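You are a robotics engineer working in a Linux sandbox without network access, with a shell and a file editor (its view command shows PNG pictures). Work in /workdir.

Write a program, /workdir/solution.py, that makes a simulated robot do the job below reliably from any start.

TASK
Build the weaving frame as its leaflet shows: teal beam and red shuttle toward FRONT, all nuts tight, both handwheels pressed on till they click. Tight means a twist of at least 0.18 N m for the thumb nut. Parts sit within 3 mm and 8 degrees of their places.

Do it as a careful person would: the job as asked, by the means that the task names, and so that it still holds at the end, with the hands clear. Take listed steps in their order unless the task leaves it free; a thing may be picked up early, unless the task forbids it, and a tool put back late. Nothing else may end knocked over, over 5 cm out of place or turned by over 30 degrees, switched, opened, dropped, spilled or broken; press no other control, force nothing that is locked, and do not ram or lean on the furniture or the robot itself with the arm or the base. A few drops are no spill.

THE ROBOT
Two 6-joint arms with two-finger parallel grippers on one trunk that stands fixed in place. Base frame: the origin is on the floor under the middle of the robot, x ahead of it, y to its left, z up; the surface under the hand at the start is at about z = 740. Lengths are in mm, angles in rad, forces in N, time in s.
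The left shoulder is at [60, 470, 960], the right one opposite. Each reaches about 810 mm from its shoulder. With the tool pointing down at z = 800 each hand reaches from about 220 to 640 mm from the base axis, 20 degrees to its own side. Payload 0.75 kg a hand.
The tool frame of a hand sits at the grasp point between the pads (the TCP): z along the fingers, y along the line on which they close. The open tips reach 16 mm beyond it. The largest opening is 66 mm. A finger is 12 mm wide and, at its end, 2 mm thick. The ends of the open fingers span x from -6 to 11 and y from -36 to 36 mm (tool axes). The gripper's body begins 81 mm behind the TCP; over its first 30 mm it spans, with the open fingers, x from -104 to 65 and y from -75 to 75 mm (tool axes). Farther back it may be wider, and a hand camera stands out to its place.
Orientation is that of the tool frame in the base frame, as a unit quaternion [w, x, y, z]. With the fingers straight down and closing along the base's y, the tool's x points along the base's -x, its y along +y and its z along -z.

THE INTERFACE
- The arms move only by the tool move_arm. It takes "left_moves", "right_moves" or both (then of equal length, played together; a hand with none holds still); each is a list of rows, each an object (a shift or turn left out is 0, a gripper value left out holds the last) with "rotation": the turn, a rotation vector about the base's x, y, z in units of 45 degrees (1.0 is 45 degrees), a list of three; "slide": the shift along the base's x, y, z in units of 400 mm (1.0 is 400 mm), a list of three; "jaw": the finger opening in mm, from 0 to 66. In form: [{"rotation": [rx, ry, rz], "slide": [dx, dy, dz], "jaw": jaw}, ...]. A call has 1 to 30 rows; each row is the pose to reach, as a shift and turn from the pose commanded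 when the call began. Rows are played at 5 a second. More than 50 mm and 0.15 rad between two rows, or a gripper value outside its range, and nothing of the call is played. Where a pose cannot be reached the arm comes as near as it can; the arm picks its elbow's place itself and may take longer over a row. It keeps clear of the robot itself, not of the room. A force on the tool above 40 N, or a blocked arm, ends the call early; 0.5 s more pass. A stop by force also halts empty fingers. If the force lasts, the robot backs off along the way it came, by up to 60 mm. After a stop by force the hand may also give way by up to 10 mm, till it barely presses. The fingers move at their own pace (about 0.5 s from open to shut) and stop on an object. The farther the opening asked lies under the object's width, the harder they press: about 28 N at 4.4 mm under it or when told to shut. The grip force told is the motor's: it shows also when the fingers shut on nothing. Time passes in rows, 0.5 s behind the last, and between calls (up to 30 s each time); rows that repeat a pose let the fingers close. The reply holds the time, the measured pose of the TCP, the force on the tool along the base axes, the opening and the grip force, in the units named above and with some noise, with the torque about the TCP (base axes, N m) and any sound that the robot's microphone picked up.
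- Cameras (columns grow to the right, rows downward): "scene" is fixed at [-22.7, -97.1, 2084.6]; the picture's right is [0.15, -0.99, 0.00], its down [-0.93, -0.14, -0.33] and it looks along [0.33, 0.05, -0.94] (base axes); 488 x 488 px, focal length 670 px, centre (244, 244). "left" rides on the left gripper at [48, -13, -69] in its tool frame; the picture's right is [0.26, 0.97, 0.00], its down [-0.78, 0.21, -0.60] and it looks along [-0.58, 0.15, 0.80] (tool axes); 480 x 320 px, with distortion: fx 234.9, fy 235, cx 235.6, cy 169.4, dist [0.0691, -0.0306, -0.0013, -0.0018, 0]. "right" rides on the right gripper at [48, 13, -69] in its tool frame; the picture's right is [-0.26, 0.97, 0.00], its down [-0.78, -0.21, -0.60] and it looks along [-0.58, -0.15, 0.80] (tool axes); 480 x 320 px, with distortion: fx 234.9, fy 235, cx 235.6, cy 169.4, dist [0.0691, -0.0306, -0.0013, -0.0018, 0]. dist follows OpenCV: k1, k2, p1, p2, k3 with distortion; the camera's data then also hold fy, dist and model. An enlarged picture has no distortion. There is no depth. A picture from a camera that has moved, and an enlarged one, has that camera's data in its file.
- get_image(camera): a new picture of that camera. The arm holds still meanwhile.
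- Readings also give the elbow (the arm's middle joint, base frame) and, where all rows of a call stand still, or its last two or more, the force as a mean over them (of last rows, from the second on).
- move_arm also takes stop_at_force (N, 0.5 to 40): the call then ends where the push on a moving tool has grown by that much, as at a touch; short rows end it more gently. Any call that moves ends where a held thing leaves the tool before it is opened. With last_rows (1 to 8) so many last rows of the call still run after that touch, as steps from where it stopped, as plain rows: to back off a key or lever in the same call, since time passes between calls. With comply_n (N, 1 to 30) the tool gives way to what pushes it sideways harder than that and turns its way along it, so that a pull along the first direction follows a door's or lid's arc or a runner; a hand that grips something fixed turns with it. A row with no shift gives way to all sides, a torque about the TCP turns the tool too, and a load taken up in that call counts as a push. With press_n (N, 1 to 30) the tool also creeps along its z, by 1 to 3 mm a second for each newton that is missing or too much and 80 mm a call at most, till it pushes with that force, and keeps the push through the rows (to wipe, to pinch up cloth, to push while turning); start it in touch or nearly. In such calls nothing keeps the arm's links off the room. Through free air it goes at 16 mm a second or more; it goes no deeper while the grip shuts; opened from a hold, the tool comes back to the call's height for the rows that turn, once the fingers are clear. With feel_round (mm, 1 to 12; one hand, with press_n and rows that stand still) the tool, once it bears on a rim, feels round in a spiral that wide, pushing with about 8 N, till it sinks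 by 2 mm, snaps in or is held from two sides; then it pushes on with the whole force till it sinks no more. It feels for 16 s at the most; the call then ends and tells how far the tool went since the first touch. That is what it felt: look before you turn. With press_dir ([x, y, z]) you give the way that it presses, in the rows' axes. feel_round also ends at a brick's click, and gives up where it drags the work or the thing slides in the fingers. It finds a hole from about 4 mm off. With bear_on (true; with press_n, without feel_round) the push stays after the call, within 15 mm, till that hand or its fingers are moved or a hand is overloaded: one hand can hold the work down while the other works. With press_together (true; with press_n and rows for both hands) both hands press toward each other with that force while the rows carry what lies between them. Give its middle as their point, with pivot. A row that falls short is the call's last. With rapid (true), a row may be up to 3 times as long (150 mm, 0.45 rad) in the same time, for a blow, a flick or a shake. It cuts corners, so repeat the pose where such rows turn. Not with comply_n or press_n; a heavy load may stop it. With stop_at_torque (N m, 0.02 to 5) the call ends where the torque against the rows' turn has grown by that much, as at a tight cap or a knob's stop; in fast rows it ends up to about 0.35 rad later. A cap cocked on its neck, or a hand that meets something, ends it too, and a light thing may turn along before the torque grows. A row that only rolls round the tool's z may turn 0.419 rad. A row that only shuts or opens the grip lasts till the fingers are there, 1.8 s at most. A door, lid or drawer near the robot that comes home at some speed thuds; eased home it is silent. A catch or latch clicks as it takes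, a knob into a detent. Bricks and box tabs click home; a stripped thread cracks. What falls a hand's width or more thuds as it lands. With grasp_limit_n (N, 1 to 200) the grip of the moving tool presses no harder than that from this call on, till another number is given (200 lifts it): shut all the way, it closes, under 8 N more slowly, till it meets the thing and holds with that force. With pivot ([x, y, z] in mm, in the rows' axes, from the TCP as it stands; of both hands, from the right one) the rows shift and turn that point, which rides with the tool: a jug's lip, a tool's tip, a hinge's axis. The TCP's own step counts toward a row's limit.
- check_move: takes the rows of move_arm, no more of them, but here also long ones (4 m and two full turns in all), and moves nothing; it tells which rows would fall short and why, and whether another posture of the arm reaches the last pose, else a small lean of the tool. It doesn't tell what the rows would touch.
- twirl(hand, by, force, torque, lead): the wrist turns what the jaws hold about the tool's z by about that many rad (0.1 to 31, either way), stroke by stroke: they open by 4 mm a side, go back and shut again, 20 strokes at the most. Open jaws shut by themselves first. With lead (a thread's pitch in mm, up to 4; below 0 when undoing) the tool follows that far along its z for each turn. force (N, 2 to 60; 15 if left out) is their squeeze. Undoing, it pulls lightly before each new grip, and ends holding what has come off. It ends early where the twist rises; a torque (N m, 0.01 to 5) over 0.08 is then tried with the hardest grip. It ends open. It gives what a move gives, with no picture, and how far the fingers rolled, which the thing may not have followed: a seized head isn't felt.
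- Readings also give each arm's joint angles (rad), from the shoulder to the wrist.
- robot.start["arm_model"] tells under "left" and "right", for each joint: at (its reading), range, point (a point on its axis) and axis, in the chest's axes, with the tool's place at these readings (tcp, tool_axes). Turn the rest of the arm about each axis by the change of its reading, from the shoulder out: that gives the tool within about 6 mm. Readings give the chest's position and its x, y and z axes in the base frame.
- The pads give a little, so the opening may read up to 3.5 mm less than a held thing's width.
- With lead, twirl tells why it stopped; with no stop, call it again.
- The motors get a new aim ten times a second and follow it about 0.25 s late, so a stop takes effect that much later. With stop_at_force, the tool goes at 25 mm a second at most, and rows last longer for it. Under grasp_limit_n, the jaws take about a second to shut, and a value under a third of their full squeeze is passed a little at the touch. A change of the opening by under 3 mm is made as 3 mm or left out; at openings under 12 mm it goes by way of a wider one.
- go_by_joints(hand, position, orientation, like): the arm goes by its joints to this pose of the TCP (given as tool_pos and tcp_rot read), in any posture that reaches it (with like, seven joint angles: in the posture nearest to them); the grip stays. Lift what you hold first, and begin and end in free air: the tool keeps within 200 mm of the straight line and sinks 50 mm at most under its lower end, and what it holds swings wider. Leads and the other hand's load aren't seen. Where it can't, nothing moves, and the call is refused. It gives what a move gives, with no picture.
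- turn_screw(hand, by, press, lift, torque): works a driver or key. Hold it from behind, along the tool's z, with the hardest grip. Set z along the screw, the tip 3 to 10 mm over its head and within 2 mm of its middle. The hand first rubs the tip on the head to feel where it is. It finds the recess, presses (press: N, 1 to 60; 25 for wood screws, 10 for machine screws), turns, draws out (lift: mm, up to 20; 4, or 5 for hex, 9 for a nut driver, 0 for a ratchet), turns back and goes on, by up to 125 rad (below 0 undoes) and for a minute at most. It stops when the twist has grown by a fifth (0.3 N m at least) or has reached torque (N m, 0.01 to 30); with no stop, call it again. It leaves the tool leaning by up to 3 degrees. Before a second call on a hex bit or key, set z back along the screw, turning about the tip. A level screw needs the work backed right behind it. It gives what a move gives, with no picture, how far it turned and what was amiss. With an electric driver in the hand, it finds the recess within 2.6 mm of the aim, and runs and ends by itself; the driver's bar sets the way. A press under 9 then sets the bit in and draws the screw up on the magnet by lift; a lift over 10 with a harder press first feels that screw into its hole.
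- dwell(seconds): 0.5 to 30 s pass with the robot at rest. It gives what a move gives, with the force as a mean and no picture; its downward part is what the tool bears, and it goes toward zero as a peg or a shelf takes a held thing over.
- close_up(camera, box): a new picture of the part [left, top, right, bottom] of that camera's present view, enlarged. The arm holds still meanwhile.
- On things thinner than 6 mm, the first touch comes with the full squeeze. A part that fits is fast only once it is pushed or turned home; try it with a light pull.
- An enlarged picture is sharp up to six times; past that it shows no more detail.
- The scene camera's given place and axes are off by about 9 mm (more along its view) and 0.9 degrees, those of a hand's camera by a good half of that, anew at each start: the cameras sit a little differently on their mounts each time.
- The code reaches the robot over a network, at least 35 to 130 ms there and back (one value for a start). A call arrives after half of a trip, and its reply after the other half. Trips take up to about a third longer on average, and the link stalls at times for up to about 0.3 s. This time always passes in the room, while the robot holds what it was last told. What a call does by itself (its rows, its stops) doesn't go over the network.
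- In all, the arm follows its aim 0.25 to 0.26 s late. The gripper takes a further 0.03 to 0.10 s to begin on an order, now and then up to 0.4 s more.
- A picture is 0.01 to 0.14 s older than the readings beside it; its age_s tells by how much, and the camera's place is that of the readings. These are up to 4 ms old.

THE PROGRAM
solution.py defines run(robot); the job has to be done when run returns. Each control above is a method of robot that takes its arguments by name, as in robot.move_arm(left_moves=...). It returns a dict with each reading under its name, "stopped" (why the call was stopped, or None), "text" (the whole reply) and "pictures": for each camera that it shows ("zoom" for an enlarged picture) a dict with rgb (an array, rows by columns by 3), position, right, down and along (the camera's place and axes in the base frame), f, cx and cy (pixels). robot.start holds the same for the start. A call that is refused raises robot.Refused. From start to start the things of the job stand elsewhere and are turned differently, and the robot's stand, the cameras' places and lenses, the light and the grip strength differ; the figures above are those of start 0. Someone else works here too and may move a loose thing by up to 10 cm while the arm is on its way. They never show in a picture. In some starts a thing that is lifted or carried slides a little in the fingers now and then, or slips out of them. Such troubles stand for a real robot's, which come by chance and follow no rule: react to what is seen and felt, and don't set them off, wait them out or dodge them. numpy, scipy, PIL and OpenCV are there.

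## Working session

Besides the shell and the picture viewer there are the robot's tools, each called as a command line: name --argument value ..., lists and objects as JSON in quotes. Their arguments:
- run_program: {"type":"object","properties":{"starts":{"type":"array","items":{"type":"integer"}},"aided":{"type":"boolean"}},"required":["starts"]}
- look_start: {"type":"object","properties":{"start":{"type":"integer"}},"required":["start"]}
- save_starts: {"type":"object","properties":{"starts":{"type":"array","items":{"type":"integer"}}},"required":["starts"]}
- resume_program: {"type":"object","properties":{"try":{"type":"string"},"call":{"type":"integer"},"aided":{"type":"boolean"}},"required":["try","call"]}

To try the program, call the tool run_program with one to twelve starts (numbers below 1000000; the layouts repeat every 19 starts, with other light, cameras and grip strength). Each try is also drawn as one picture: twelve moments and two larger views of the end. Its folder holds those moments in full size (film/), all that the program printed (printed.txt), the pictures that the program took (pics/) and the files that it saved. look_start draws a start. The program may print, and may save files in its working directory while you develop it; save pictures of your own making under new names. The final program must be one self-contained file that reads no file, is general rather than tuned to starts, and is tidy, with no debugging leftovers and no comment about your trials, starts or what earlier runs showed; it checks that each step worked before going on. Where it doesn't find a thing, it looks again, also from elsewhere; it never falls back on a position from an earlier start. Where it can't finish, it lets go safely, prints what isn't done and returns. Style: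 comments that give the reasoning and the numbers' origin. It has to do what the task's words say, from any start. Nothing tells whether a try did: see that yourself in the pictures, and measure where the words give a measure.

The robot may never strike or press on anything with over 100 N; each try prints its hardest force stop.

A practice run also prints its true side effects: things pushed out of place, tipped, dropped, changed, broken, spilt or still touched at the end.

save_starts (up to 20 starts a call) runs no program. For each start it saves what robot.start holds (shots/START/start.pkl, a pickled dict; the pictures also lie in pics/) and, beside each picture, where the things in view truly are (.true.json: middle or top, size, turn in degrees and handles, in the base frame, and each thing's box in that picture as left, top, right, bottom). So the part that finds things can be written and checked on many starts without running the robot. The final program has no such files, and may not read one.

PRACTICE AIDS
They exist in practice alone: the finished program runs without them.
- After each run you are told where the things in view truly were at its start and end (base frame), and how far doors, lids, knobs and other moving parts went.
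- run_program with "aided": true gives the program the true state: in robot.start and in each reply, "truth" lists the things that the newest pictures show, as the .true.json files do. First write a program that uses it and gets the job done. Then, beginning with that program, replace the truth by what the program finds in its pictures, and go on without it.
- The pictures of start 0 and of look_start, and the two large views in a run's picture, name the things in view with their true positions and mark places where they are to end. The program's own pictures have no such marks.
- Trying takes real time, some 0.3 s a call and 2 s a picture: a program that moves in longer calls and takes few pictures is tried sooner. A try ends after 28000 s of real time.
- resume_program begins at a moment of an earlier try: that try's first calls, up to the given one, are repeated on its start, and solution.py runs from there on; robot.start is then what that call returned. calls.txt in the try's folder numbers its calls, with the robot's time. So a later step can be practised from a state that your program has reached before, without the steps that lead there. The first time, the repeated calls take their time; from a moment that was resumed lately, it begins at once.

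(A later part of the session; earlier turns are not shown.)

```bash
cd /workdir && cat src/k_handling.py
```

```text
# ======================================================================================
# Taking parts, setting them down and putting them in.
# ======================================================================================

FRAME_SEEN = 0.6  # from afar; a frame that is off along its long edges reaches 0.5
BEARING = 7.0  # N upward; in free air the reading stays within 4 N
# The heights over its seat at which a part can catch on the frame: on the studs' tips, on
# the sides' tops with its shoulders, and on the rims of its slots.
CATCHES = {"side": (66,), "teal beam": (27, 20), "cream beam": (27, 20), "cap": (21, 6),
           "nut": (9,), "heddle": (34, 27), "shuttle": (20, 12), "shed stick": (20, 12)}
# A part that stays lower than this, even when rubbed about, is past its catches: it binds, or a
# finger bears on something. Let go, it drops. Lifted, a side would take the frame up with it.
DROPS = {"side": 54, "teal beam": 8, "cream beam": 8, "heddle": 11, "shuttle": 9, "shed stick": 9}
SLATS, BEAMS = ("heddle", "shuttle", "shed stick"), ("teal beam", "cream beam")


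def doubt_at_rest(part, mm=2.0):
    """The longer a lying part is, the less it can be tilted from how it was last seen."""
    half, axes = (part.shape.high - part.shape.low) / 2, part.T[:3, :3]
    tilts = mm * np.minimum(1.5 * DEG, 0.6 / np.hypot(np.roll(half, 1), np.roll(half, 2)))
    spread = doubt_of(mm, mm / 2, 0, mm)
    spread[3:, 3:] += axes * tilts ** 2 @ axes.T
    return spread


def twin_like(name, T, like):
    """Of the poses that are the same as T for that part, the one nearest to another."""
    twins = GRASPS[name].twins if name in GRASPS else [pose()]
    if len(twins) > 2:  # round
        axis = unit(turn_of(twins[1]))
        return T @ spin(axis, turn_of(inverse(T) @ like) @ axis)
    return min(T @ twins, key=lambda twin: size_of(gap(twin, like))[1])


class Handling(Bench):
    def __init__(self, robot):
        super().__init__(robot)
        self.seats = [Seat(step, *seat) for step, seats in enumerate(STEPS) for seat in seats]
        self.rng = np.random.default_rng(0)
        self.grudges = collections.Counter()  # added costs of the grasps that have failed
        self.suspicions = collections.Counter()  # how often each part has been in doubt
        self.looked_into = []  # places on the mat that have seemed odd
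        self.balks = []  # the arm, the seat and the frame's pose wherever a part did not go in

    @property
    def frame(self):
        return [self.base] + [seat.part for seat in self.seats if seat.part is not None]

    @property
    def loose(self):
        return [part for part in self.parts[1:] if part.seat is None]

    @property
    def aboard(self):
        """The loose parts that lie on the base, and go where it goes."""
        return [part for part in self.loose if part.holder is None and part.T is not None
                and (np.abs(carry(inverse(self.base.T), part.middle)[:2]) < (115, 86)).all()]

    def put_frame(self, T):
        motion = T @ inverse(self.base.T)
        for part in self.frame + self.aboard:
            part.T = motion @ part.T

    def haunts(self, name):
        """A part that is lost may have stayed at a seat to which it was brought."""
        return super().haunts(name) + [self.base.T @ shift(y=-6 * (name == "wheel")) @ seat.last_held
                                       for seat in self.seats
                                       if seat.name == name and seat.tried and seat.part is None]

    def at_seat(self, part, seat):
        """Whether a part sits in a seat; a nut may be anywhere on its stud, a wheel on its stub."""
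        off = (inverse(self.base.T @ seat.T) @ part.world)[:3, 3]
        play = {"nut": EZ * np.clip(off[2], 0, 9), "wheel": EY * np.clip(off[1], -13, 0)}
        place = self.base.T @ pose(play.get(part.name, 0 * EZ)) @ seat.T
        return apart(part.shape, part.world, twin_like(part.name, place, part.world)) < 4

    def put_in(self, part, seat):
        part.seat, seat.part, seat.done = seat, part, part.name != "nut"
        if seat.done:
            part.T = twin_like(part.name, self.base.T @ seat.T, part.T)

    def unseat(self, part):
        if part.seat is not None:
            part.seat.part, part.seat.done, part.seat = None, False, None

    def measure(self, group, views, spread, tries=12, enough=ENOUGH):
        """Fits a group of things in the views; if they show poorly, then also from poses
        round about. Returns whether they showed."""
        start = [thing.world for thing in group]
        best = (-np.inf, 0, start)
        for k in range(tries + 1):
            wide = spread * (4 if k else 1)
            off = self.rng.multivariate_normal(np.zeros(6), wide) * min(k, 0.5 + k / 8)
            motion = nudge(start[0], off) @ inverse(start[0])
            poses, _, merit = fit(group, views, self.things, wide, (6.0, 3.0, 1.5),
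                                  [motion @ T for T in start], start=start[0])
            if len(group) == 1:
                poses[0] = twin_like(group[0].name, poses[0], start[0])
            # An unlikely pose has to agree with the pictures clearly better than a likely one.
            off = gap(start[0], poses[0])
            score = merit - 0.04 * (k > 0) - min(0.008 * off @ np.linalg.solve(spread, off), 0.12)
            best = max(best, (score, merit, poses), key=lambda entry: entry[0])
            if best[1] > SURE - 0.02 * k:
                break
        log('  measure', group[0].name, len(group), 'tries', k, best[1], gap(start[0], best[2][0]) * [1, 1, 1, 1e3, 1e3, 1e3])  #DEV
        if best[1] > enough:
            for thing, T in zip(group, best[2]):
                thing.T = T if thing.holder is None else inverse(thing.holder.tool) @ T
        return best[1] > enough

    def measure_load(self, arm, views, doubt=1.0, enough=ENOUGH):
        """A held part may slide between the fingers and swing about their closing line; else
        they keep it in their middle and square to their faces. Returns whether it showed."""
        part, before, axes = arm.load, arm.load.T, arm.tool[:3, :3]
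        grasp = GRASPS[part.name].poses[part.grasp] @ pose(PINCH)
        part.T = nudge(pose(PINCH), gap(pose(PINCH), part.T @ grasp) * (1, 0, 1, 0, 1, 0)) @ inverse(grasp)
        lever = part.world[:3, 3] - carry(arm.tool, PINCH)
        slopes = np.block([[axes, np.cross(axes.T, lever).T], [np.zeros((3, 3)), axes]])
        # A nut's tilt hardly shows, and its weight has no lever to swing it. A slat lies flat
        # between the pads.
        swings = [0.5, 0.7, 1.0] if part.name == "nut" else [0.02, 3.0, 0.6] if part.name in SLATS else [1.5, 3.0, 1.0]
        spread = slopes @ np.diag(np.r_[1.5, 0.5, 1.5, np.array(swings) * DEG] ** 2) @ slopes.T
        if not self.measure([part], views, spread * doubt ** 2, int(12 * doubt ** 2), enough):
            part.T = before
            return False
        part.grasp, twin = GRASPS[part.name].nearest(inverse(part.T), part.grasp)
        part.T = part.T @ twin
        return True

    def check_load(self, arm, views, enough=ENOUGH):
        if not self.measure_load(arm, views, enough=enough):
            raise Trouble(f"the {arm.load.name} does not show in the hand", arm.load)

    def measure_frame(self, view):
        """From close by, many of the frame's edges are wood on wood and do not show."""
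        return self.measure(self.frame, [view], doubt_of(0.7, 0.15, 0.04, 0.3), 0, enough=0.4)

    def find_frame(self, *arms):
        """Steps back for a view of the whole frame, and searches for it if it has moved."""
        last, views = self.base.T, []
        riders = [(part, inverse(last) @ part.T) for part in self.frame[1:]]
        rest = [thing for thing in self.things if thing not in self.frame + self.aboard]
        for distance, heading in ((240, None), (300, 45), (300, -45), (380, 0)):
            for arm in arms or self.nearest_arms(self.base.middle):
                view = self.view_of(arm, self.base.middle, distance, heading)
                if view is not None:
                    views.append(view)
                    break
            else:
                continue
            best = try_at(self.base, last, views, rest, 1, riders)
            if best[0] < FRAME_SEEN:
                places = [shift(x, y) @ last for x, y in itertools.product((-26, 0, 26), repeat=2)]
                places += [T for T in likely_places("base", views, rest, self.heights(self.parts), 2)
                           if T[:3, 0] @ last[:3, 0] > 0]
                for rough in (1.8, 1):
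                    tries = sorted((try_at(self.base, T, views, rest, rough, riders) for T in places),
                                   key=lambda pair: -pair[0])
                    best, places = tries[0], [T for _, T in tries[:3]]
            log('  frame', best[0], gap(last, best[1]) * [1, 1, 1, 1e3, 1e3, 1e3])  #DEV
            if best[0] > (FRAME_SEEN if len(views) < 3 else ENOUGH):
                self.put_frame(flat(*best[1][:2, 3], 0, yaw_of(best[1])))
                self.measure_frame(view)
                return
        raise Trouble("the frame is not to be found", self.base)

    def check_mat(self, view):
        """Someone else may have put a part where the mat is taken to be bare."""
        taken = cv2.dilate(np.uint8(covered(view, view.stage(self.things))), np.ones((15, 15))) > 0
        red, _, blue = cv2.split(cv2.GaussianBlur(view.rgb, (0, 0), 1.2))
        # In deep shade the mat is no longer blue, but it does not turn warm.
        odd = covered(view, [(Thing("mat's top", MAT_TOP), pose())]) & ~taken & (red > 1.05 * blue + 8)
        spots = on_level(view, np.argwhere(cv2.erode(np.uint8(odd), np.ones((7, 7))))[:, ::-1], 0.0)
        for place in self.looked_into:
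            spots = spots[np.linalg.norm(spots - place, axis=1) > 30]
        area = (view.depth(spots) ** 2).sum() / view.f ** 2
        log('  odd', area)  #DEV
        if area > 200:  # mm², two fifths of a nut
            self.looked_into.append(spots[np.linalg.norm(spots - np.median(spots, 0), axis=1).argmin()])
            raise Trouble("something unknown lies on the mat", place=self.looked_into[-1])

    def reach_for(self, arm, thing, grasp):
        """Brings the open fingers down round a thing that was just measured. The shoulder
        sticks and then slips, now and then too far; then the hand comes in anew."""
        goal = thing.T @ grasp
        for within in (2.5, 3.0, 4.0):
            arm.line(backed_off(goal, 25), backed_off(goal, 9), pace=14)
            for off in (5, 1.3, 0.3, 0.3):
                if off > 1 or size_of(gap(arm.tool @ pose(PINCH), goal @ pose(PINCH)))[0] > 1.3:
                    arm.steer(backed_off(goal, off), PINCH)
            miss = carry(inverse(goal) @ arm.tool, PINCH) - PINCH
            log('  reached', miss)  #DEV
            if np.linalg.norm(miss) < within:
                return
        raise Trouble(f"the fingers did not get round the {thing.name}", thing)

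    def take(self, move):
        arm, part = move.arm, move.part
        part.T = planned = part.T @ move.twin
        opening = squeeze((part.T @ move.grasp)[None], move.width, self.heights([part]))[1][0]
        self.travel(arm, arm.model.joints(backed_off(part.T @ move.grasp, HOVER)), opening)
        view = arm.look()
        if not self.measure([part], [view], doubt_at_rest(part)):
            raise Trouble(f"the {part.name} is not where it was", part)
        self.check_mat(view)
        if apart(part.shape, planned, part.T) > 6:
            raise Trouble(f"the {part.name} lies otherwise than planned for")
        self.reach_for(arm, part, move.grasp)
        lying = inverse(arm.tool) @ part.T
        arm.grip(0)
        log('  gripped', arm.opening, move.width)  #DEV
        # The tips may come down on the shuttle's yarn, which is 4.5 mm thicker than its wood.
        if not -4.5 < arm.opening - move.width < 3 + 3 * (part.name == "shuttle"):
            raise Trouble(f"the fingers shut to {arm.opening} mm on the {part.name}", part)
        part.T, part.grasp, part.holder, arm.load = lying, move.number, arm, part
        if not (part.name == "wheel" and move.seat is not None and self.at_seat(part, move.seat)):
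            arm.line(shift(z=35) @ arm.tool, pace=12)
            self.check_load(arm, [arm.look()])

    def release(self, arm, opening):
        part = arm.load
        if part is not None:
            part.T, part.holder, arm.load = part.world, None, None
        arm.grip(max(opening, arm.opening + 4.5))

    def let_go(self, arm, opening):
        self.release(arm, opening)
        arm.line(backed_off(arm.tool, 12), backed_off(arm.tool, HOVER), pace=12)

    def best_twin(self, arm, goal, back=np.zeros(3)):
        """The twin of a goal that suits the load as it lies in the hand, and the opening with
        which to let go there. The load comes from so far back."""
        part, grasps = arm.load, GRASPS[arm.load.name]
        goals, heights = goal @ grasps.twins, self.heights()
        tools = goals @ inverse(part.T)
        for judged in (tools, goals @ grasps.poses[part.grasp]):
            cost, openings = squeeze(judged, grasps.widths[part.grasp], heights)
            cost += np.maximum(strain(arm, judged), strain(arm, pose(back) @ judged))
            cost += 0.1 * np.abs(arm.model.joints(tools) - arm.q).max(1)
            cost[~(bearable(arm, tools, heights) & bearable(arm, pose(back) @ tools, heights))] = np.inf
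            if part.name == "nut":  # the first stroke has to be long enough to start the thread
                cost -= 0.3 * arm.side * arm.model.joints(tools)[:, 5]
            if np.isfinite(cost.min()):
                return goals[cost.argmin()], openings[cost.argmin()]
        raise Trouble(f"as it lies in the hand, the {part.name} cannot be set down as planned")

    def lower(self, arm, goal, point, end, stride=2.5):
        """Steers the load down till a point of it is at that height over its goal, or till it
        bears on something. Returns the height at which it stays."""
        at, target = carry(arm.load.T, point), carry(goal, point)
        off = carry(arm.tool, at) - target
        owed = 0.0  # how far the arm has fallen behind; friction alone accounts for up to 8 mm
        for _ in range(60):
            if off[2] < end + 0.5 or arm.force[2] > BEARING or owed > (11 if arm.force[2] > 3 else 20):
                break
            step = min(stride / max(np.linalg.norm(off[:2]), 1), off[2] - end + 0.7)
            arm.steer(shift(z=off[2] - step) @ goal @ inverse(arm.load.T), at)
            before, off = off, carry(arm.tool, at) - target
            owed = max(owed + 0.8 * step - (before - off)[2], 0)
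        log('  lowered', off[2], 'of', end, 'owed', owed, gap(arm.load.world, goal) * [1, 1, 1, 1e3, 1e3, 1e3], arm.force)  #DEV
        return off[2]

    def park(self, move):
        arm, part = move.arm, move.part
        goal, opening = self.best_twin(arm, move.goal)
        self.travel(arm, arm.model.joints(shift(z=30) @ goal @ inverse(part.T)))
        view = arm.look()
        self.measure_load(arm, [view])
        self.check_mat(view)
        goal = twin_like(part.name, goal, part.world)
        arm.line(shift(z=4) @ goal @ inverse(part.T), pace=12)
        self.lower(arm, goal, part.shape.middle, 0.5)
        self.let_go(arm, opening)
        part.T = goal if part.name in SLATS + BEAMS else lay(part.name, part.T, self.heights([part]))
        if not self.measure([part], [arm.look()], doubt_at_rest(part, 2.5)):
            raise Trouble(f"the {part.name} is not where it was set down", part)

    def watch(self, arm, goal):
        """A hand's camera sees a slat that it holds only edge-on, so the other one comes to
        look at it from the side, where nothing hides its goal. Returns whether it could."""
        other, tool = arm.other, goal @ inverse(arm.load.T)
        q, poses, cost = self.side_views(other, arm.load, shift(z=12) @ goal,
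                                         [(Thing("body", BODY), tool), arm.riders(tool)[0]])
        free = (other.off_other_arm(q) > 130) & (other.off_other(poses, other.outline()) > 60)
        log('  watch', free.sum(), cost[free][:1])  #DEV
        if free.any():
            self.travel(other, q[free][0], WIDEST, alone=False)
        return free.any()

    def measure_both(self, arm, watched):
        """Measures the frame and the load over it. Returns whether the frame showed."""
        views = [arm.other.look()] if watched else []
        views.append(arm.look())
        shows = [self.measure_frame(view) for view in views]
        if watched and all(shows):
            # The cameras differ by half a millimetre; the frame brings them to agree.
            seen = fit(self.frame, views[:1], self.things, doubt_of(0.7, 0.3, 0.04, 0.3), (3.0, 1.5))
            views[0].T = self.base.T @ inverse(seen[0][0]) @ views[0].T
        # Against the frame, wood shows poorly, and the fit of a slat strays to other long edges;
        # so it has to be clearly better than no change.
        still = fit([arm.load], views, self.things, doubt_of(0.2, 0.2, 0.05, 0.1), (2.5, 1.5))[2]
        if arm.load.name in SLATS and still > 0.25:
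            self.measure_load(arm, views, enough=max(still + 0.04, 0.42))
        else:
            self.check_load(arm, views, 0.38)
        return any(shows)

    def hover(self, arm, goal, height):
        """Takes the load straight up to a height over its goal, and only then squares it."""
        part = arm.load
        tool = shift(z=height) @ goal @ inverse(part.T)
        low = carry(part.world, part.shape.corners)[:, 2].min() - carry(goal, part.shape.corners)[:, 2].min()
        if low < height:
            arm.line(shift(z=height + 5 - low) @ arm.tool, pace=10)
        arm.line(shift(z=5) @ tool, tool, pace=12)
        if size_of(gap(arm.tool, tool))[0] > 8 and arm.home_in(shift(z=3) @ tool, 4) > 8:
            raise Trouble(f"the {arm.name} arm does not get the {part.name} over its place")

    def guided(self, part, goal):
        """Past a catch the frame itself guides a part, and knows better than the cameras. The
        goal, moved to where the part is in the ways that are settled."""
        off, axes = gap(goal, part.world), self.base.T[:3, :3]
        passed = [catch > off[2] + 2.5 for catch in CATCHES[part.name]]
        settled = (passed[-1] or passed[0] and part.name == "cap", passed[0], 0)
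        aside = axes @ (np.clip(off[:3] @ axes, -4, 4) * settled)
        return nudge(goal, np.r_[aside, 0, 0, np.clip(off[5], -0.05, 0.05) * passed[-1]])

    def sink(self, arm, goal, depth):
        """Lowers the load to a height over its goal, feeling for the way where it catches.
        Returns whether it got there. The hand's height tells, however the load has swung."""
        part = arm.load
        for _ in range(4):
            height = self.lower(arm, self.guided(part, goal), np.zeros(3), depth, 2.0)
            if height < max(depth + 1.5, 2.5):
                return True
            # A nut sinks too little to be felt, and what is jammed only needs a small shake.
            if part.name == "nut" or not arm.feel_in(part.T[:3, 3], -EZ, 1 / max(part.shape.radius, 45),
                                                     1 if height < DROPS.get(part.name, 0) - 2 else 3):
                break
        return False

    def insert(self, move):
        """Lowers the load into its seat, with a look after each place where it can catch.
        Returns the opening with which to let go, and the arm that has the better view."""
        arm, part, seat = move.arm, move.part, move.seat
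        catches, floor = CATCHES[part.name], LET_GO["nut"] * (part.name == "nut")
        goal, opening = self.best_twin(arm, self.base.T @ seat.last_held)
        place = shift(z=-LET_GO.get(part.name, 0)) @ inverse(self.base.T) @ goal
        over = shift(z=catches[0] + 20) @ place @ inverse(part.T)
        self.travel(arm, arm.model.joints(self.base.T @ over))
        watched, stalled, failures = False, False, 0
        for peck in range(24):
            if not watched and (failures == 3 or peck == 0 and part.name in SLATS):
                watched = self.watch(arm, self.base.T @ place)
            # The hand and its load may hide nearly all of the frame.
            shows = self.measure_both(arm, watched)
            if not shows and peck == 0:
                self.find_frame(arm)
                self.travel(arm, arm.model.joints(self.base.T @ over))
                watched = watched and self.watch(arm, self.base.T @ place)
                shows = self.measure_both(arm, watched)
            if not shows and watched:
                raise Trouble("the frame is not where it was", self.base)
            goal = twin_like(part.name, self.base.T @ place, part.world)
            goal = nudge(goal, _LOG.get('inject', np.zeros(6)))  #DEV
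            height = part.world[2, 3] - goal[2, 3]
            tilted = apart(part.shape, part.world, shift(z=height) @ self.guided(part, goal)) > 3
            if part.name in SLATS + BEAMS:  # with both ends in their slots, it cannot go astray
                tilted &= height + STUD_Y * abs(part.world[2, 1]) > catches[-1] - 2
            log('  peck', peck, 'height', height, tilted, gap(part.world, goal) * [1, 1, 1, 1e3, 1e3, 1e3])  #DEV
            if part.name == "nut" and height < floor + 1.5 and not tilted:
                return opening, arm
            if peck == 0 or tilted or stalled:
                failures += peck > 0
                if failures > 8:
                    break
                # What the cameras cannot tell is found by trying to the side, spread evenly.
                aside = 0.6 * np.sqrt(failures) * np.exp(2.4j * failures)
                goal = shift(aside.real, aside.imag) @ goal
                if not bearable(arm, np.array([shift(z=floor) @ goal @ inverse(part.T)]), self.heights())[0]:
                    raise Trouble(f"the {part.name} has turned too far in the fingers")
                height = catches[0] + 7
                self.hover(arm, goal, height)
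            depth = max([catch - 4.5 for catch in catches if catch < height + 2.5], default=0)
            if depth == 0 and height > 10:
                arm.line(shift(z=4) @ self.guided(part, goal) @ inverse(part.T), pace=8)
            # A long part that keeps catching with one end is put in by feel alone.
            if depth < floor + 3 or failures > 1 and part.name in SLATS + BEAMS:
                depth = floor
            stalled = not self.sink(arm, goal, depth)
            # A cap that stays 6 mm high is taken to stand on its tongue, the first three times.
            drops = part.world[2, 3] - goal[2, 3] < DROPS.get(part.name, 8 * (failures > 2))
            if depth == 0 and not stalled or stalled and drops and part.name != "nut":
                return opening, arm.other if watched else arm
        raise Trouble(f"the {part.name} does not go in", part)

    def sits(self, part, seat, views):
        """Whether these views show a part in a seat."""
        part.T = goal = twin_like(part.name, self.base.T @ seat.T, part.T)
        if part.name in SLATS + BEAMS:
            # Its long edges agree in part even with one end, or both, on top of the sides.
            rise = CATCHES[part.name][-1]
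            poses = [goal @ shift(z=up * rise) @ spin(EX, tip * rise / 140)
                     for up, tip in ((0, 0), (0.5, 1), (0.5, -1), (1, 0))]
            merits = np.array([[fit([part], [view], self.things, doubt_of(1.2, 0.8, 0.3, 0.8), (3.0, 1.5), [T])[2]
                                for T in poses] for view in views])
            seated, *others = merits.sum(0)
            part.T = poses[merits.sum(0).argmax()]
            log('  SEATED?', part.name, merits.round(2).tolist())  #DEV
            return merits[:, 0].max() > 0.42 and seated > max(others) + 0.16 - 0.04 * len(views)
        shows = self.measure([part], views, doubt_at_rest(part, 1.2) + doubt_of(0, 1.3, 0, 0))
        log('  SEATED?', part.name, shows, apart(part.shape, part.T, goal), gap(goal, part.T) * [1, 1, 1, 1e3, 1e3, 1e3])  #DEV
        if not (shows and apart(part.shape, part.T, goal) < 4):
            return False
        part.T = goal
        return True

    def confirm(self, arm, part, seat):
        """Looks whether a part that was let go sits in its seat: from where an arm is, if one
        is given, and from elsewhere if need be."""
        long, views = part.name in SLATS + BEAMS, []
        for k, heading in enumerate((None,) * (arm is not None) + (60, -60, 0)):
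            if k == 1 + long:  # the frame itself may have been moved
                self.find_frame()
            if heading is None:
                view = arm.look()
            else:
                view = self.look_across(part, views) if long else self.look_at(part.middle, 150, heading)
            if view is not None:
                self.measure_frame(view)
                views = views * long + [view]
                if self.sits(part, seat, views):
                    return None if part.seat else self.put_in(part, seat)
        self.unseat(part)
        raise Trouble(f"the {part.name} does not sit in its place", part)
```

```bash
cd /workdir && cat src/b_things.py src/n_job.py
```

```text
# The kit's sizes were measured in close pictures. The mat's frame has its origin in the
# middle of the mat's top, with x away from the robot; the base's x points away from FRONT.
TABLE_Z, MAT_HALF, GRID_HALF = -9.0, np.array([169.0, 359.2]), np.array([160, 350])
BOARD, SIDE_HEIGHT, CAP_HEIGHT, NUT_HEIGHT, STUD_TOP = 16.0, 45.0, 12.0, 17.0, 82.0
STUD_X, STUD_Y = 95.0, 70.0
BEAM_X, STICK_X = 66.0, 30.0
SLOTS = [(0.0, 4.5, 17.0), (STICK_X, 3.5, 33.0), (BEAM_X, 6.5, 25.0)]  # x, half width, floor


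def base_shape():
    def ring(inset, z):
        return [(a * (115 - inset), b * (86 - inset), z)
                for a, b in ((-1, -1), (1, -1), (1, 1), (-1, 1))]

    solids = [Solid([ring(0, 0), ring(0, BOARD - 1.2), ring(0.3, BOARD - 0.5), ring(1, BOARD)],
                    "board"), box((-108.8, -95), both(25), (BOARD, BOARD + 0.1), "label")]
    for x, y in itertools.product(both(STUD_X), both(STUD_Y)):
        solids += [lathe(2, [(BOARD, 2.9), (69, 2.9)], "mirror", (x, y, 0), 12),
                   lathe(2, [(69, 3), (STUD_TOP - 1, 3), (STUD_TOP, 2.1)], "steel", (x, y, 0), 12)]
    return Shape(solids)


def side_shape():
    limits = sorted([(x * s + w * t, floor if t < 0 else SIDE_HEIGHT)
                     for x, w, floor in SLOTS for s in {1, 1 - 2 * (x > 0)} for t in (-1, 1)])
    limits = [(-110, SIDE_HEIGHT)] + limits + [(110, 0)]
    solids = [box(both(110), both(10), (0, SLOTS[0][2]), "wood")]
    solids += [box((a, b), both(10), (SLOTS[0][2], top), "wood")
               for (a, top), (b, _) in zip(limits, limits[1:]) if top > SLOTS[0][2]]
    return Shape(solids + [bore(x, SIDE_HEIGHT) for x in both(STUD_X)])


def bore(x, height):
    """A hole shows as a dark disc on both faces."""
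    return lathe(2, [(-0.03, 3.6), (height + 0.03, 3.6)], "hole", (x, 0, 0), 12)


def beam_shape(colour):
    return Shape([lathe(1, [(-50, 14.6), (50, 14.6)], colour),
                  lathe(1, [(-59, 14), (59, 14)], "wood"),
                  lathe(1, [(-93.5, 6), (81, 6)], "wood")])


def slat_shape(half, height, drop, material, *more):
    """The heddle and the sticks rest on their ends; the middle hangs between the sides."""
    return Shape([box(both(half), both(80), (0, height), material),
                  box(both(half), both(59), (-drop, 0), material), *more])


def cradle_solids(x, y):
    return [box((x + a, x + b), (y + c, y + d), (0, top), "wood") for a, b, c, d, top in (
        (-26, 26, 9, 15, 12), (-26, 26, -15, -9, 12), (20.6, 26, -9, 9, 12), (-26, -20.6, -9, 9, 12),
        (-20.6, 20.6, -9, 9, 3))]


def mat_shape():
    """The mat with the holders that are fixed on it."""
    solids = [box(both(MAT_HALF[0]), both(MAT_HALF[1]), (TABLE_Z, 0), "mat"),
              box((-65, 155), (277, 283), (0, 8), "wood"),
              box((-65, 155), (324, 338), (0, 8), "wood")]
    solids += cradle_solids(-134, -150) + cradle_solids(-134, -220)
    solids += [box((-92, 167), (y - 7, y + 7), (0, 24), "wood") for y in (-177, -315)]
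    return Shape(solids)


SHAPES = {
    "base": base_shape(),
    "side": side_shape(),
    "teal beam": beam_shape("teal"),
    "cream beam": beam_shape("cream"),
    "cap": Shape([box((-13, 43), both(10), (0, CAP_HEIGHT), "walnut"),
                  box((23.5, 34.5), both(9), (-6, 0), "tongue"), bore(0, CAP_HEIGHT)]),
    "nut": Shape([lathe(2, [(4, 12.75), (15.8, 12.75)], "mirror"),
                  lathe(2, [(4.1, 11.8), (NUT_HEIGHT, 11.8)], "brass"),
                  lathe(2, [(0, 8), (4, 8)], "mirror", n=12),
                  lathe(2, [(-0.03, 3.2), (1, 3.2)], "hole", n=12)]),
    "wheel": Shape([lathe(1, [(-8, 18.4), (-6.5, 19.75), (6.5, 19.75), (8, 18.4)], "black", n=32),
                    lathe(1, [(0, 6.5), (8.03, 6.5)], "hole"),
                    lathe(1, [(-8.1, 8), (0, 8)], "brass")]),
    "heddle": slat_shape(4, 76, 6, "wood", box(both(4.02), both(60), (8, 64), "mirror")),
    "shed stick": slat_shape(3, 23.5, 8, "walnut"),
    "shuttle": slat_shape(3, 23.5, 8, "wood", box(both(5.2), both(52.5), (-1, 18), "red")),
    "mat": mat_shape(),
    "table": Shape([box((-205, 420), (-420, 560), (-40, TABLE_Z), "table")]),
}

# The fingers, measured in the hands' own pictures: x along the tip, y outward from the
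# gripping face, z along the tool. Their faces toe in by 0.1 rad, so they hold by the tips.
FINGER_TIP = 16.0
FINGER = [[(-1.56, 0, FINGER_TIP), (8.41, 0, FINGER_TIP), (8.41, 1.88, FINGER_TIP),
           (-1.56, 1.88, FINGER_TIP)],
          [(-17.85, 4.55, -30), (17.57, 4.55, -30), (17.57, 22.3, -30), (-17.85, 22.3, -30)]]
KNUCKLE = [FINGER[1], [(-25, 6, -45), (29.5, 6, -45), (29.5, 29, -45), (-25, 29, -45)],
           [(-25, 6, -56), (29.5, 6, -56), (29.5, 29, -56), (-25, 29, -56)]]


def fingers_shape(opening):
    return Shape([Solid((np.array(rings) + (0, opening / 2, 0)) * (1, side, 1), "finger")
                  for rings in (FINGER, KNUCKLE) for side in (-1, 1)])

# ======================================================================================
# The job: the leaflet's steps in their order, and carrying on when one goes wrong.
# ======================================================================================

MAX_FAILURES = 14


class Job(Dragging):
    def __init__(self, robot):
        super().__init__(robot)
        self.settled = False  # whether the frame stands where it is to stand for the next part

    def places_for(self, part, heights, count):
        """Parking places. They stay the same from plan to plan, so that a relay keeps to its way."""
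        return parking_places(part.name, heights, self.base.T, np.random.default_rng(self.failures), count)

    @property
    def due(self):
        """The seats of the present step that are not done."""
        waiting = [seat for seat in self.seats if not seat.done]
        return [seat for seat in waiting if seat.step == waiting[0].step]

    def best_move(self, relays):
        """The cheapest move toward a due seat, or None. A part in the hand comes first, and
        parts near the frame are used up early, since they hem it in."""
        held = [part for part in self.loose if part.holder is not None]
        moves, places = [], {}
        for part in held or self.loose:
            seats = [seat for seat in self.due if seat.name == part.name and seat.part is None]
            seats = [seat for seat in seats if self.at_seat(part, seat)] or seats
            if not seats:
                continue
            if relays and part.name not in places:
                places[part.name] = self.places_for(part, self.heights(), 50)
            move = plan_move(self, part, seats, *places.get(part.name, ()))
            moves += [move] * bool(np.isfinite(move.cost))
        return min(moves, default=None, key=lambda move: move.cost + np.linalg.norm(
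            move.part.middle - self.base.middle) / 400)

    def clearing_move(self, part, tracks=()):
        """The cheapest move that parks a part away from the frame's tracks, or None."""
        swept = [(self.base.shape, T) for track in tracks for T in track]
        places, prices = self.places_for(part, self.heights([part], swept), 60)
        if not places:
            return None
        prices += [max(280 - abs(T[1, 3]), 0) / 100 for T in places]
        move = plan_move(self, part, [], places, prices)
        return move if np.isfinite(move.cost) else None

    def carry_out(self, move):
        arm, part, seat = move.arm, move.part, move.seat
        log('MOVE', part.name, arm.name, move.cost, 'to', seat.T[:2, 3] if seat else move.goal[:3, 3], 'lean', move.grasp[:3, 2])  #DEV
        self.grudges[part, arm, move.number] += 0.5  # should the move fail, another is tried
        if part.holder is None:
            self.take(move)
        if seat is None:
            self.park(move)
        else:
            seat.tried = True
            self.balks.append((arm, seat, self.base.T))
            self.fit_in(move)
            self.balks.pop()
        self.grudges[part, arm, move.number] -= 0.5

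    def fit_in(self, move):
        if move.part.name == "wheel":
            return self.push_on(move)
        opening, witness = self.insert(move)
        if move.part.name == "nut":
            return self.start_nut(move.arm, move.seat)
        self.let_go(move.arm, opening)
        self.confirm(witness, move.part, move.seat)

    def serves_at(self, T, blockers):
        """Whether a due seat can be served with the frame there and those parts out of the way."""
        kept = [part.T for part in self.parts]
        self.put_frame(T)
        for part in blockers:
            part.T = self.spare_pose(part)
        serves = bool(self.best_move(False) or self.best_move(True))
        for part, T in zip(self.parts, kept):
            part.T = T
        return serves

    def spare_pose(self, part):
        """A stand-in for the place where a part will be parked: by the nearer front corner."""
        return shift(*(np.array([-120, np.copysign(320, part.middle[1])]) - part.middle[:2])) @ part.T

    def make_way(self, stuck=(), thorough=False):
        """No part can go straight to its seat: relays one, clears the way or drags the frame."""
        planner, relay = DragPlanner(self, stuck), self.best_move(True)
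        # A drag ends some 4 mm and 2 degrees off its plan.
        errors = [np.zeros(6)] if thorough else [np.r_[4, 0, 0, 0, 0, yaw] for yaw in both(2 * DEG)]
        for stand in planner.stands(90 if thorough else 30):
            blockers = [part for k, part in enumerate(planner.movable) if stand.blockers & 2 << k]
            if not stand.legs:
                if relay is not None:
                    break
                continue
            heights = self.heights(self.frame + self.aboard + blockers)
            grips = [planner.grip_for(leg, heights) for leg in stand.legs]
            if None in grips or not all(self.serves_at(nudge(stand.T, error), blockers) for error in errors):
                continue
            tracks = [planner.track(leg) for leg in stand.legs]
            log('PLAN', [(round(t[-1, 0, 3]), round(t[-1, 1, 3]), round(yaw_of(t[-1]) / DEG)) for t in tracks], [p.name for p in blockers], stand.score)  #DEV
            if not blockers:
                self.settled = len(tracks) == 1
                return self.drag(*grips[0], tracks[0])
            move = next(filter(None, (self.clearing_move(part, tracks) for part in blockers)), None)
            return self.make_way((*stuck, *blockers), thorough) if move is None else self.carry_out(move)
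        if relay is not None:
            self.settled = True
            return self.carry_out(relay)
        if not thorough:
            return self.make_way(stuck, True)
        raise Trouble(f"no way to bring the {self.due[0].name} to its place")

    def advance(self):
        for seat in self.due:
            if seat.part is not None:
                return self.tighten(seat)
        move = self.best_move(False) or self.settled and self.best_move(True)
        self.settled = bool(move) and move.seat is None
        return self.carry_out(move) if move else self.make_way()

    def withdraw(self, arm):
        """Frees a hand that is down among the parts, and takes it up. Returns the place
        where it lost its load, if it did."""
        arm.ease()
        if np.linalg.norm(arm.force) > 8:
            arm.sense()
            arm.ease()
        part, place = arm.load, None
        if part is not None and arm.opening < GRASPS[part.name].widths[part.grasp] - 4.5:
            place = part.middle * (1, 1, 0)
            part.T = part.holder = arm.load = None
        elif part is not None and part.name == "side" and any(
                (np.abs(carry(inverse(self.base.T @ seat.T), part.world[:3, 3])) < (5, 5, 54)).all()
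                for seat in self.due):
            self.release(arm, 0)  # deep on its studs, it would take the frame up with it
        for k in range(3):
            if self.heights().clear(arm.tool[None], arm.outline(), 12.0)[0]:
                break
            if arm.load is None and k == 0:
                arm.grip(arm.opening + 8)
            arm.home_in(backed_off(arm.tool, HOVER), 8, 2)
        return place

    def take_stock(self, place, suspect=None):
        """Looks whether the parts round a place are where they were; those that are not, and a
        loose one that keeps giving trouble, count as lost. Returns the view."""
        view = self.look_at(place, 210)
        for part in self.parts[1:]:
            doubted = part is suspect or part.seat is None and part.T is not None and (
                np.linalg.norm((part.middle - place)[:2]) < 130)
            if not doubted or part.holder is not None or part.T is None:
                continue
            lost = part is suspect and part.seat is None and (part.name == "cap" or self.suspicions[part] > 1)
            if not lost and not (view and self.measure([part], [view], doubt_at_rest(part), 6)):
                close = part.name != "cap" and self.look_at(part.middle, 170, 45)
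                lost = not (close and self.measure([part], [close], doubt_of(3, 3, 6, 6), 30))
            if lost:
                self.unseat(part)
                part.T = None
        return view

    def recover(self, trouble):
        """Gets the hands clear and brings what is known of the bench up to date."""
        place, suspect = trouble.place, trouble.suspect
        for arm in sorted(self.arms, key=lambda arm: arm.load is None):
            lost = self.withdraw(arm)
            place = place if lost is None else lost
        self.find_frame()
        if suspect is not None and suspect.T is not None and suspect is not self.base:
            self.suspicions[suspect] += 1
            if suspect.holder is None:
                place = suspect.middle
            elif not self.find_load(suspect.holder) or self.suspicions[suspect] % 2 == 0:
                self.put_down(suspect.holder)  # a new grasp may do better
        view = None if place is None else self.take_stock(place, suspect)
        self.find_all(self.parts, [view] * (view is not None), place)
        for part in self.frame[1:]:
            if not self.at_seat(part, part.seat):
                self.unseat(part)
        for part, seat in itertools.product(self.loose, self.due):
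            # A wheel counts only once it has been heard to click.
            if (part.name == seat.name != "wheel" and part.holder is None and seat.part is None
                    and self.at_seat(part, seat)):
                self.put_in(part, seat)

    def find_load(self, arm):
        """Looks for a part that has swung far in the fingers, against a plain background."""
        self.rest(arm)
        return self.measure_load(arm, [arm.look()], 2.5)

    def inspect(self):
        """A last look at every part in its seat, from nearer by where it does not show."""
        self.find_frame()
        views = [self.look_at(self.base.middle + EZ * 30, 220, heading) for heading in (-50, 50)]
        views = [view for view in views if view is not None]
        for seat in self.seats:
            if not self.sits(seat.part, seat, views):
                self.confirm(None, seat.part, seat)

    def build(self):
        """Returns whether the frame was finished."""
        trouble = None
        for _ in range(150):
            try:
                if not self.surveyed:
                    self.survey()
                elif trouble is not None:
                    self.recover(trouble)
                trouble = None
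                checkpoint(self)  #DEV
                if not self.due:
                    self.inspect()
                    return True
                self.advance()
            except (Trouble, ArithmeticError, LookupError, ValueError, self.robot.Refused) as error:
                print(f"Trouble: {error}.")
                log('TROUBLE', str(error), '' if isinstance(error, Trouble) else __import__('traceback').format_exc())  #DEV
                checkpoint(self)  #DEV
                trouble = error if isinstance(error, Trouble) else Trouble(str(error))
                self.failures += 1
                if self.failures > MAX_FAILURES:
                    break
        return False

    def stand_down(self):
        """Sets down whatever the hands hold, and takes them away from the work."""
        for arm in sorted(self.arms, key=lambda arm: arm.load is not None):
            for step in (self.withdraw, self.put_down, self.rest):
                try:
                    step(arm)
                except Trouble as error:
                    print(f"Trouble: {error}.")

    def put_down(self, arm):
        if arm.load is not None:
            move = self.clearing_move(arm.load)
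            if move is None:
                raise Trouble(f"there is no place to set the {arm.load.name} down")
            self.park(move)


def run(robot):
    job = Job(robot)
    job = Job(_Counted(robot)); _LOG['bench'] = job  #DEV
    job.unfold()
    finished = job.build()
    job.stand_down()
    undone = [seat.name for seat in job.seats if not seat.done]
    log('END', finished, undone)  #DEV
    print("The weaving frame is built." if finished else f"Not done: {', '.join(undone) or 'the last check'}.")
```

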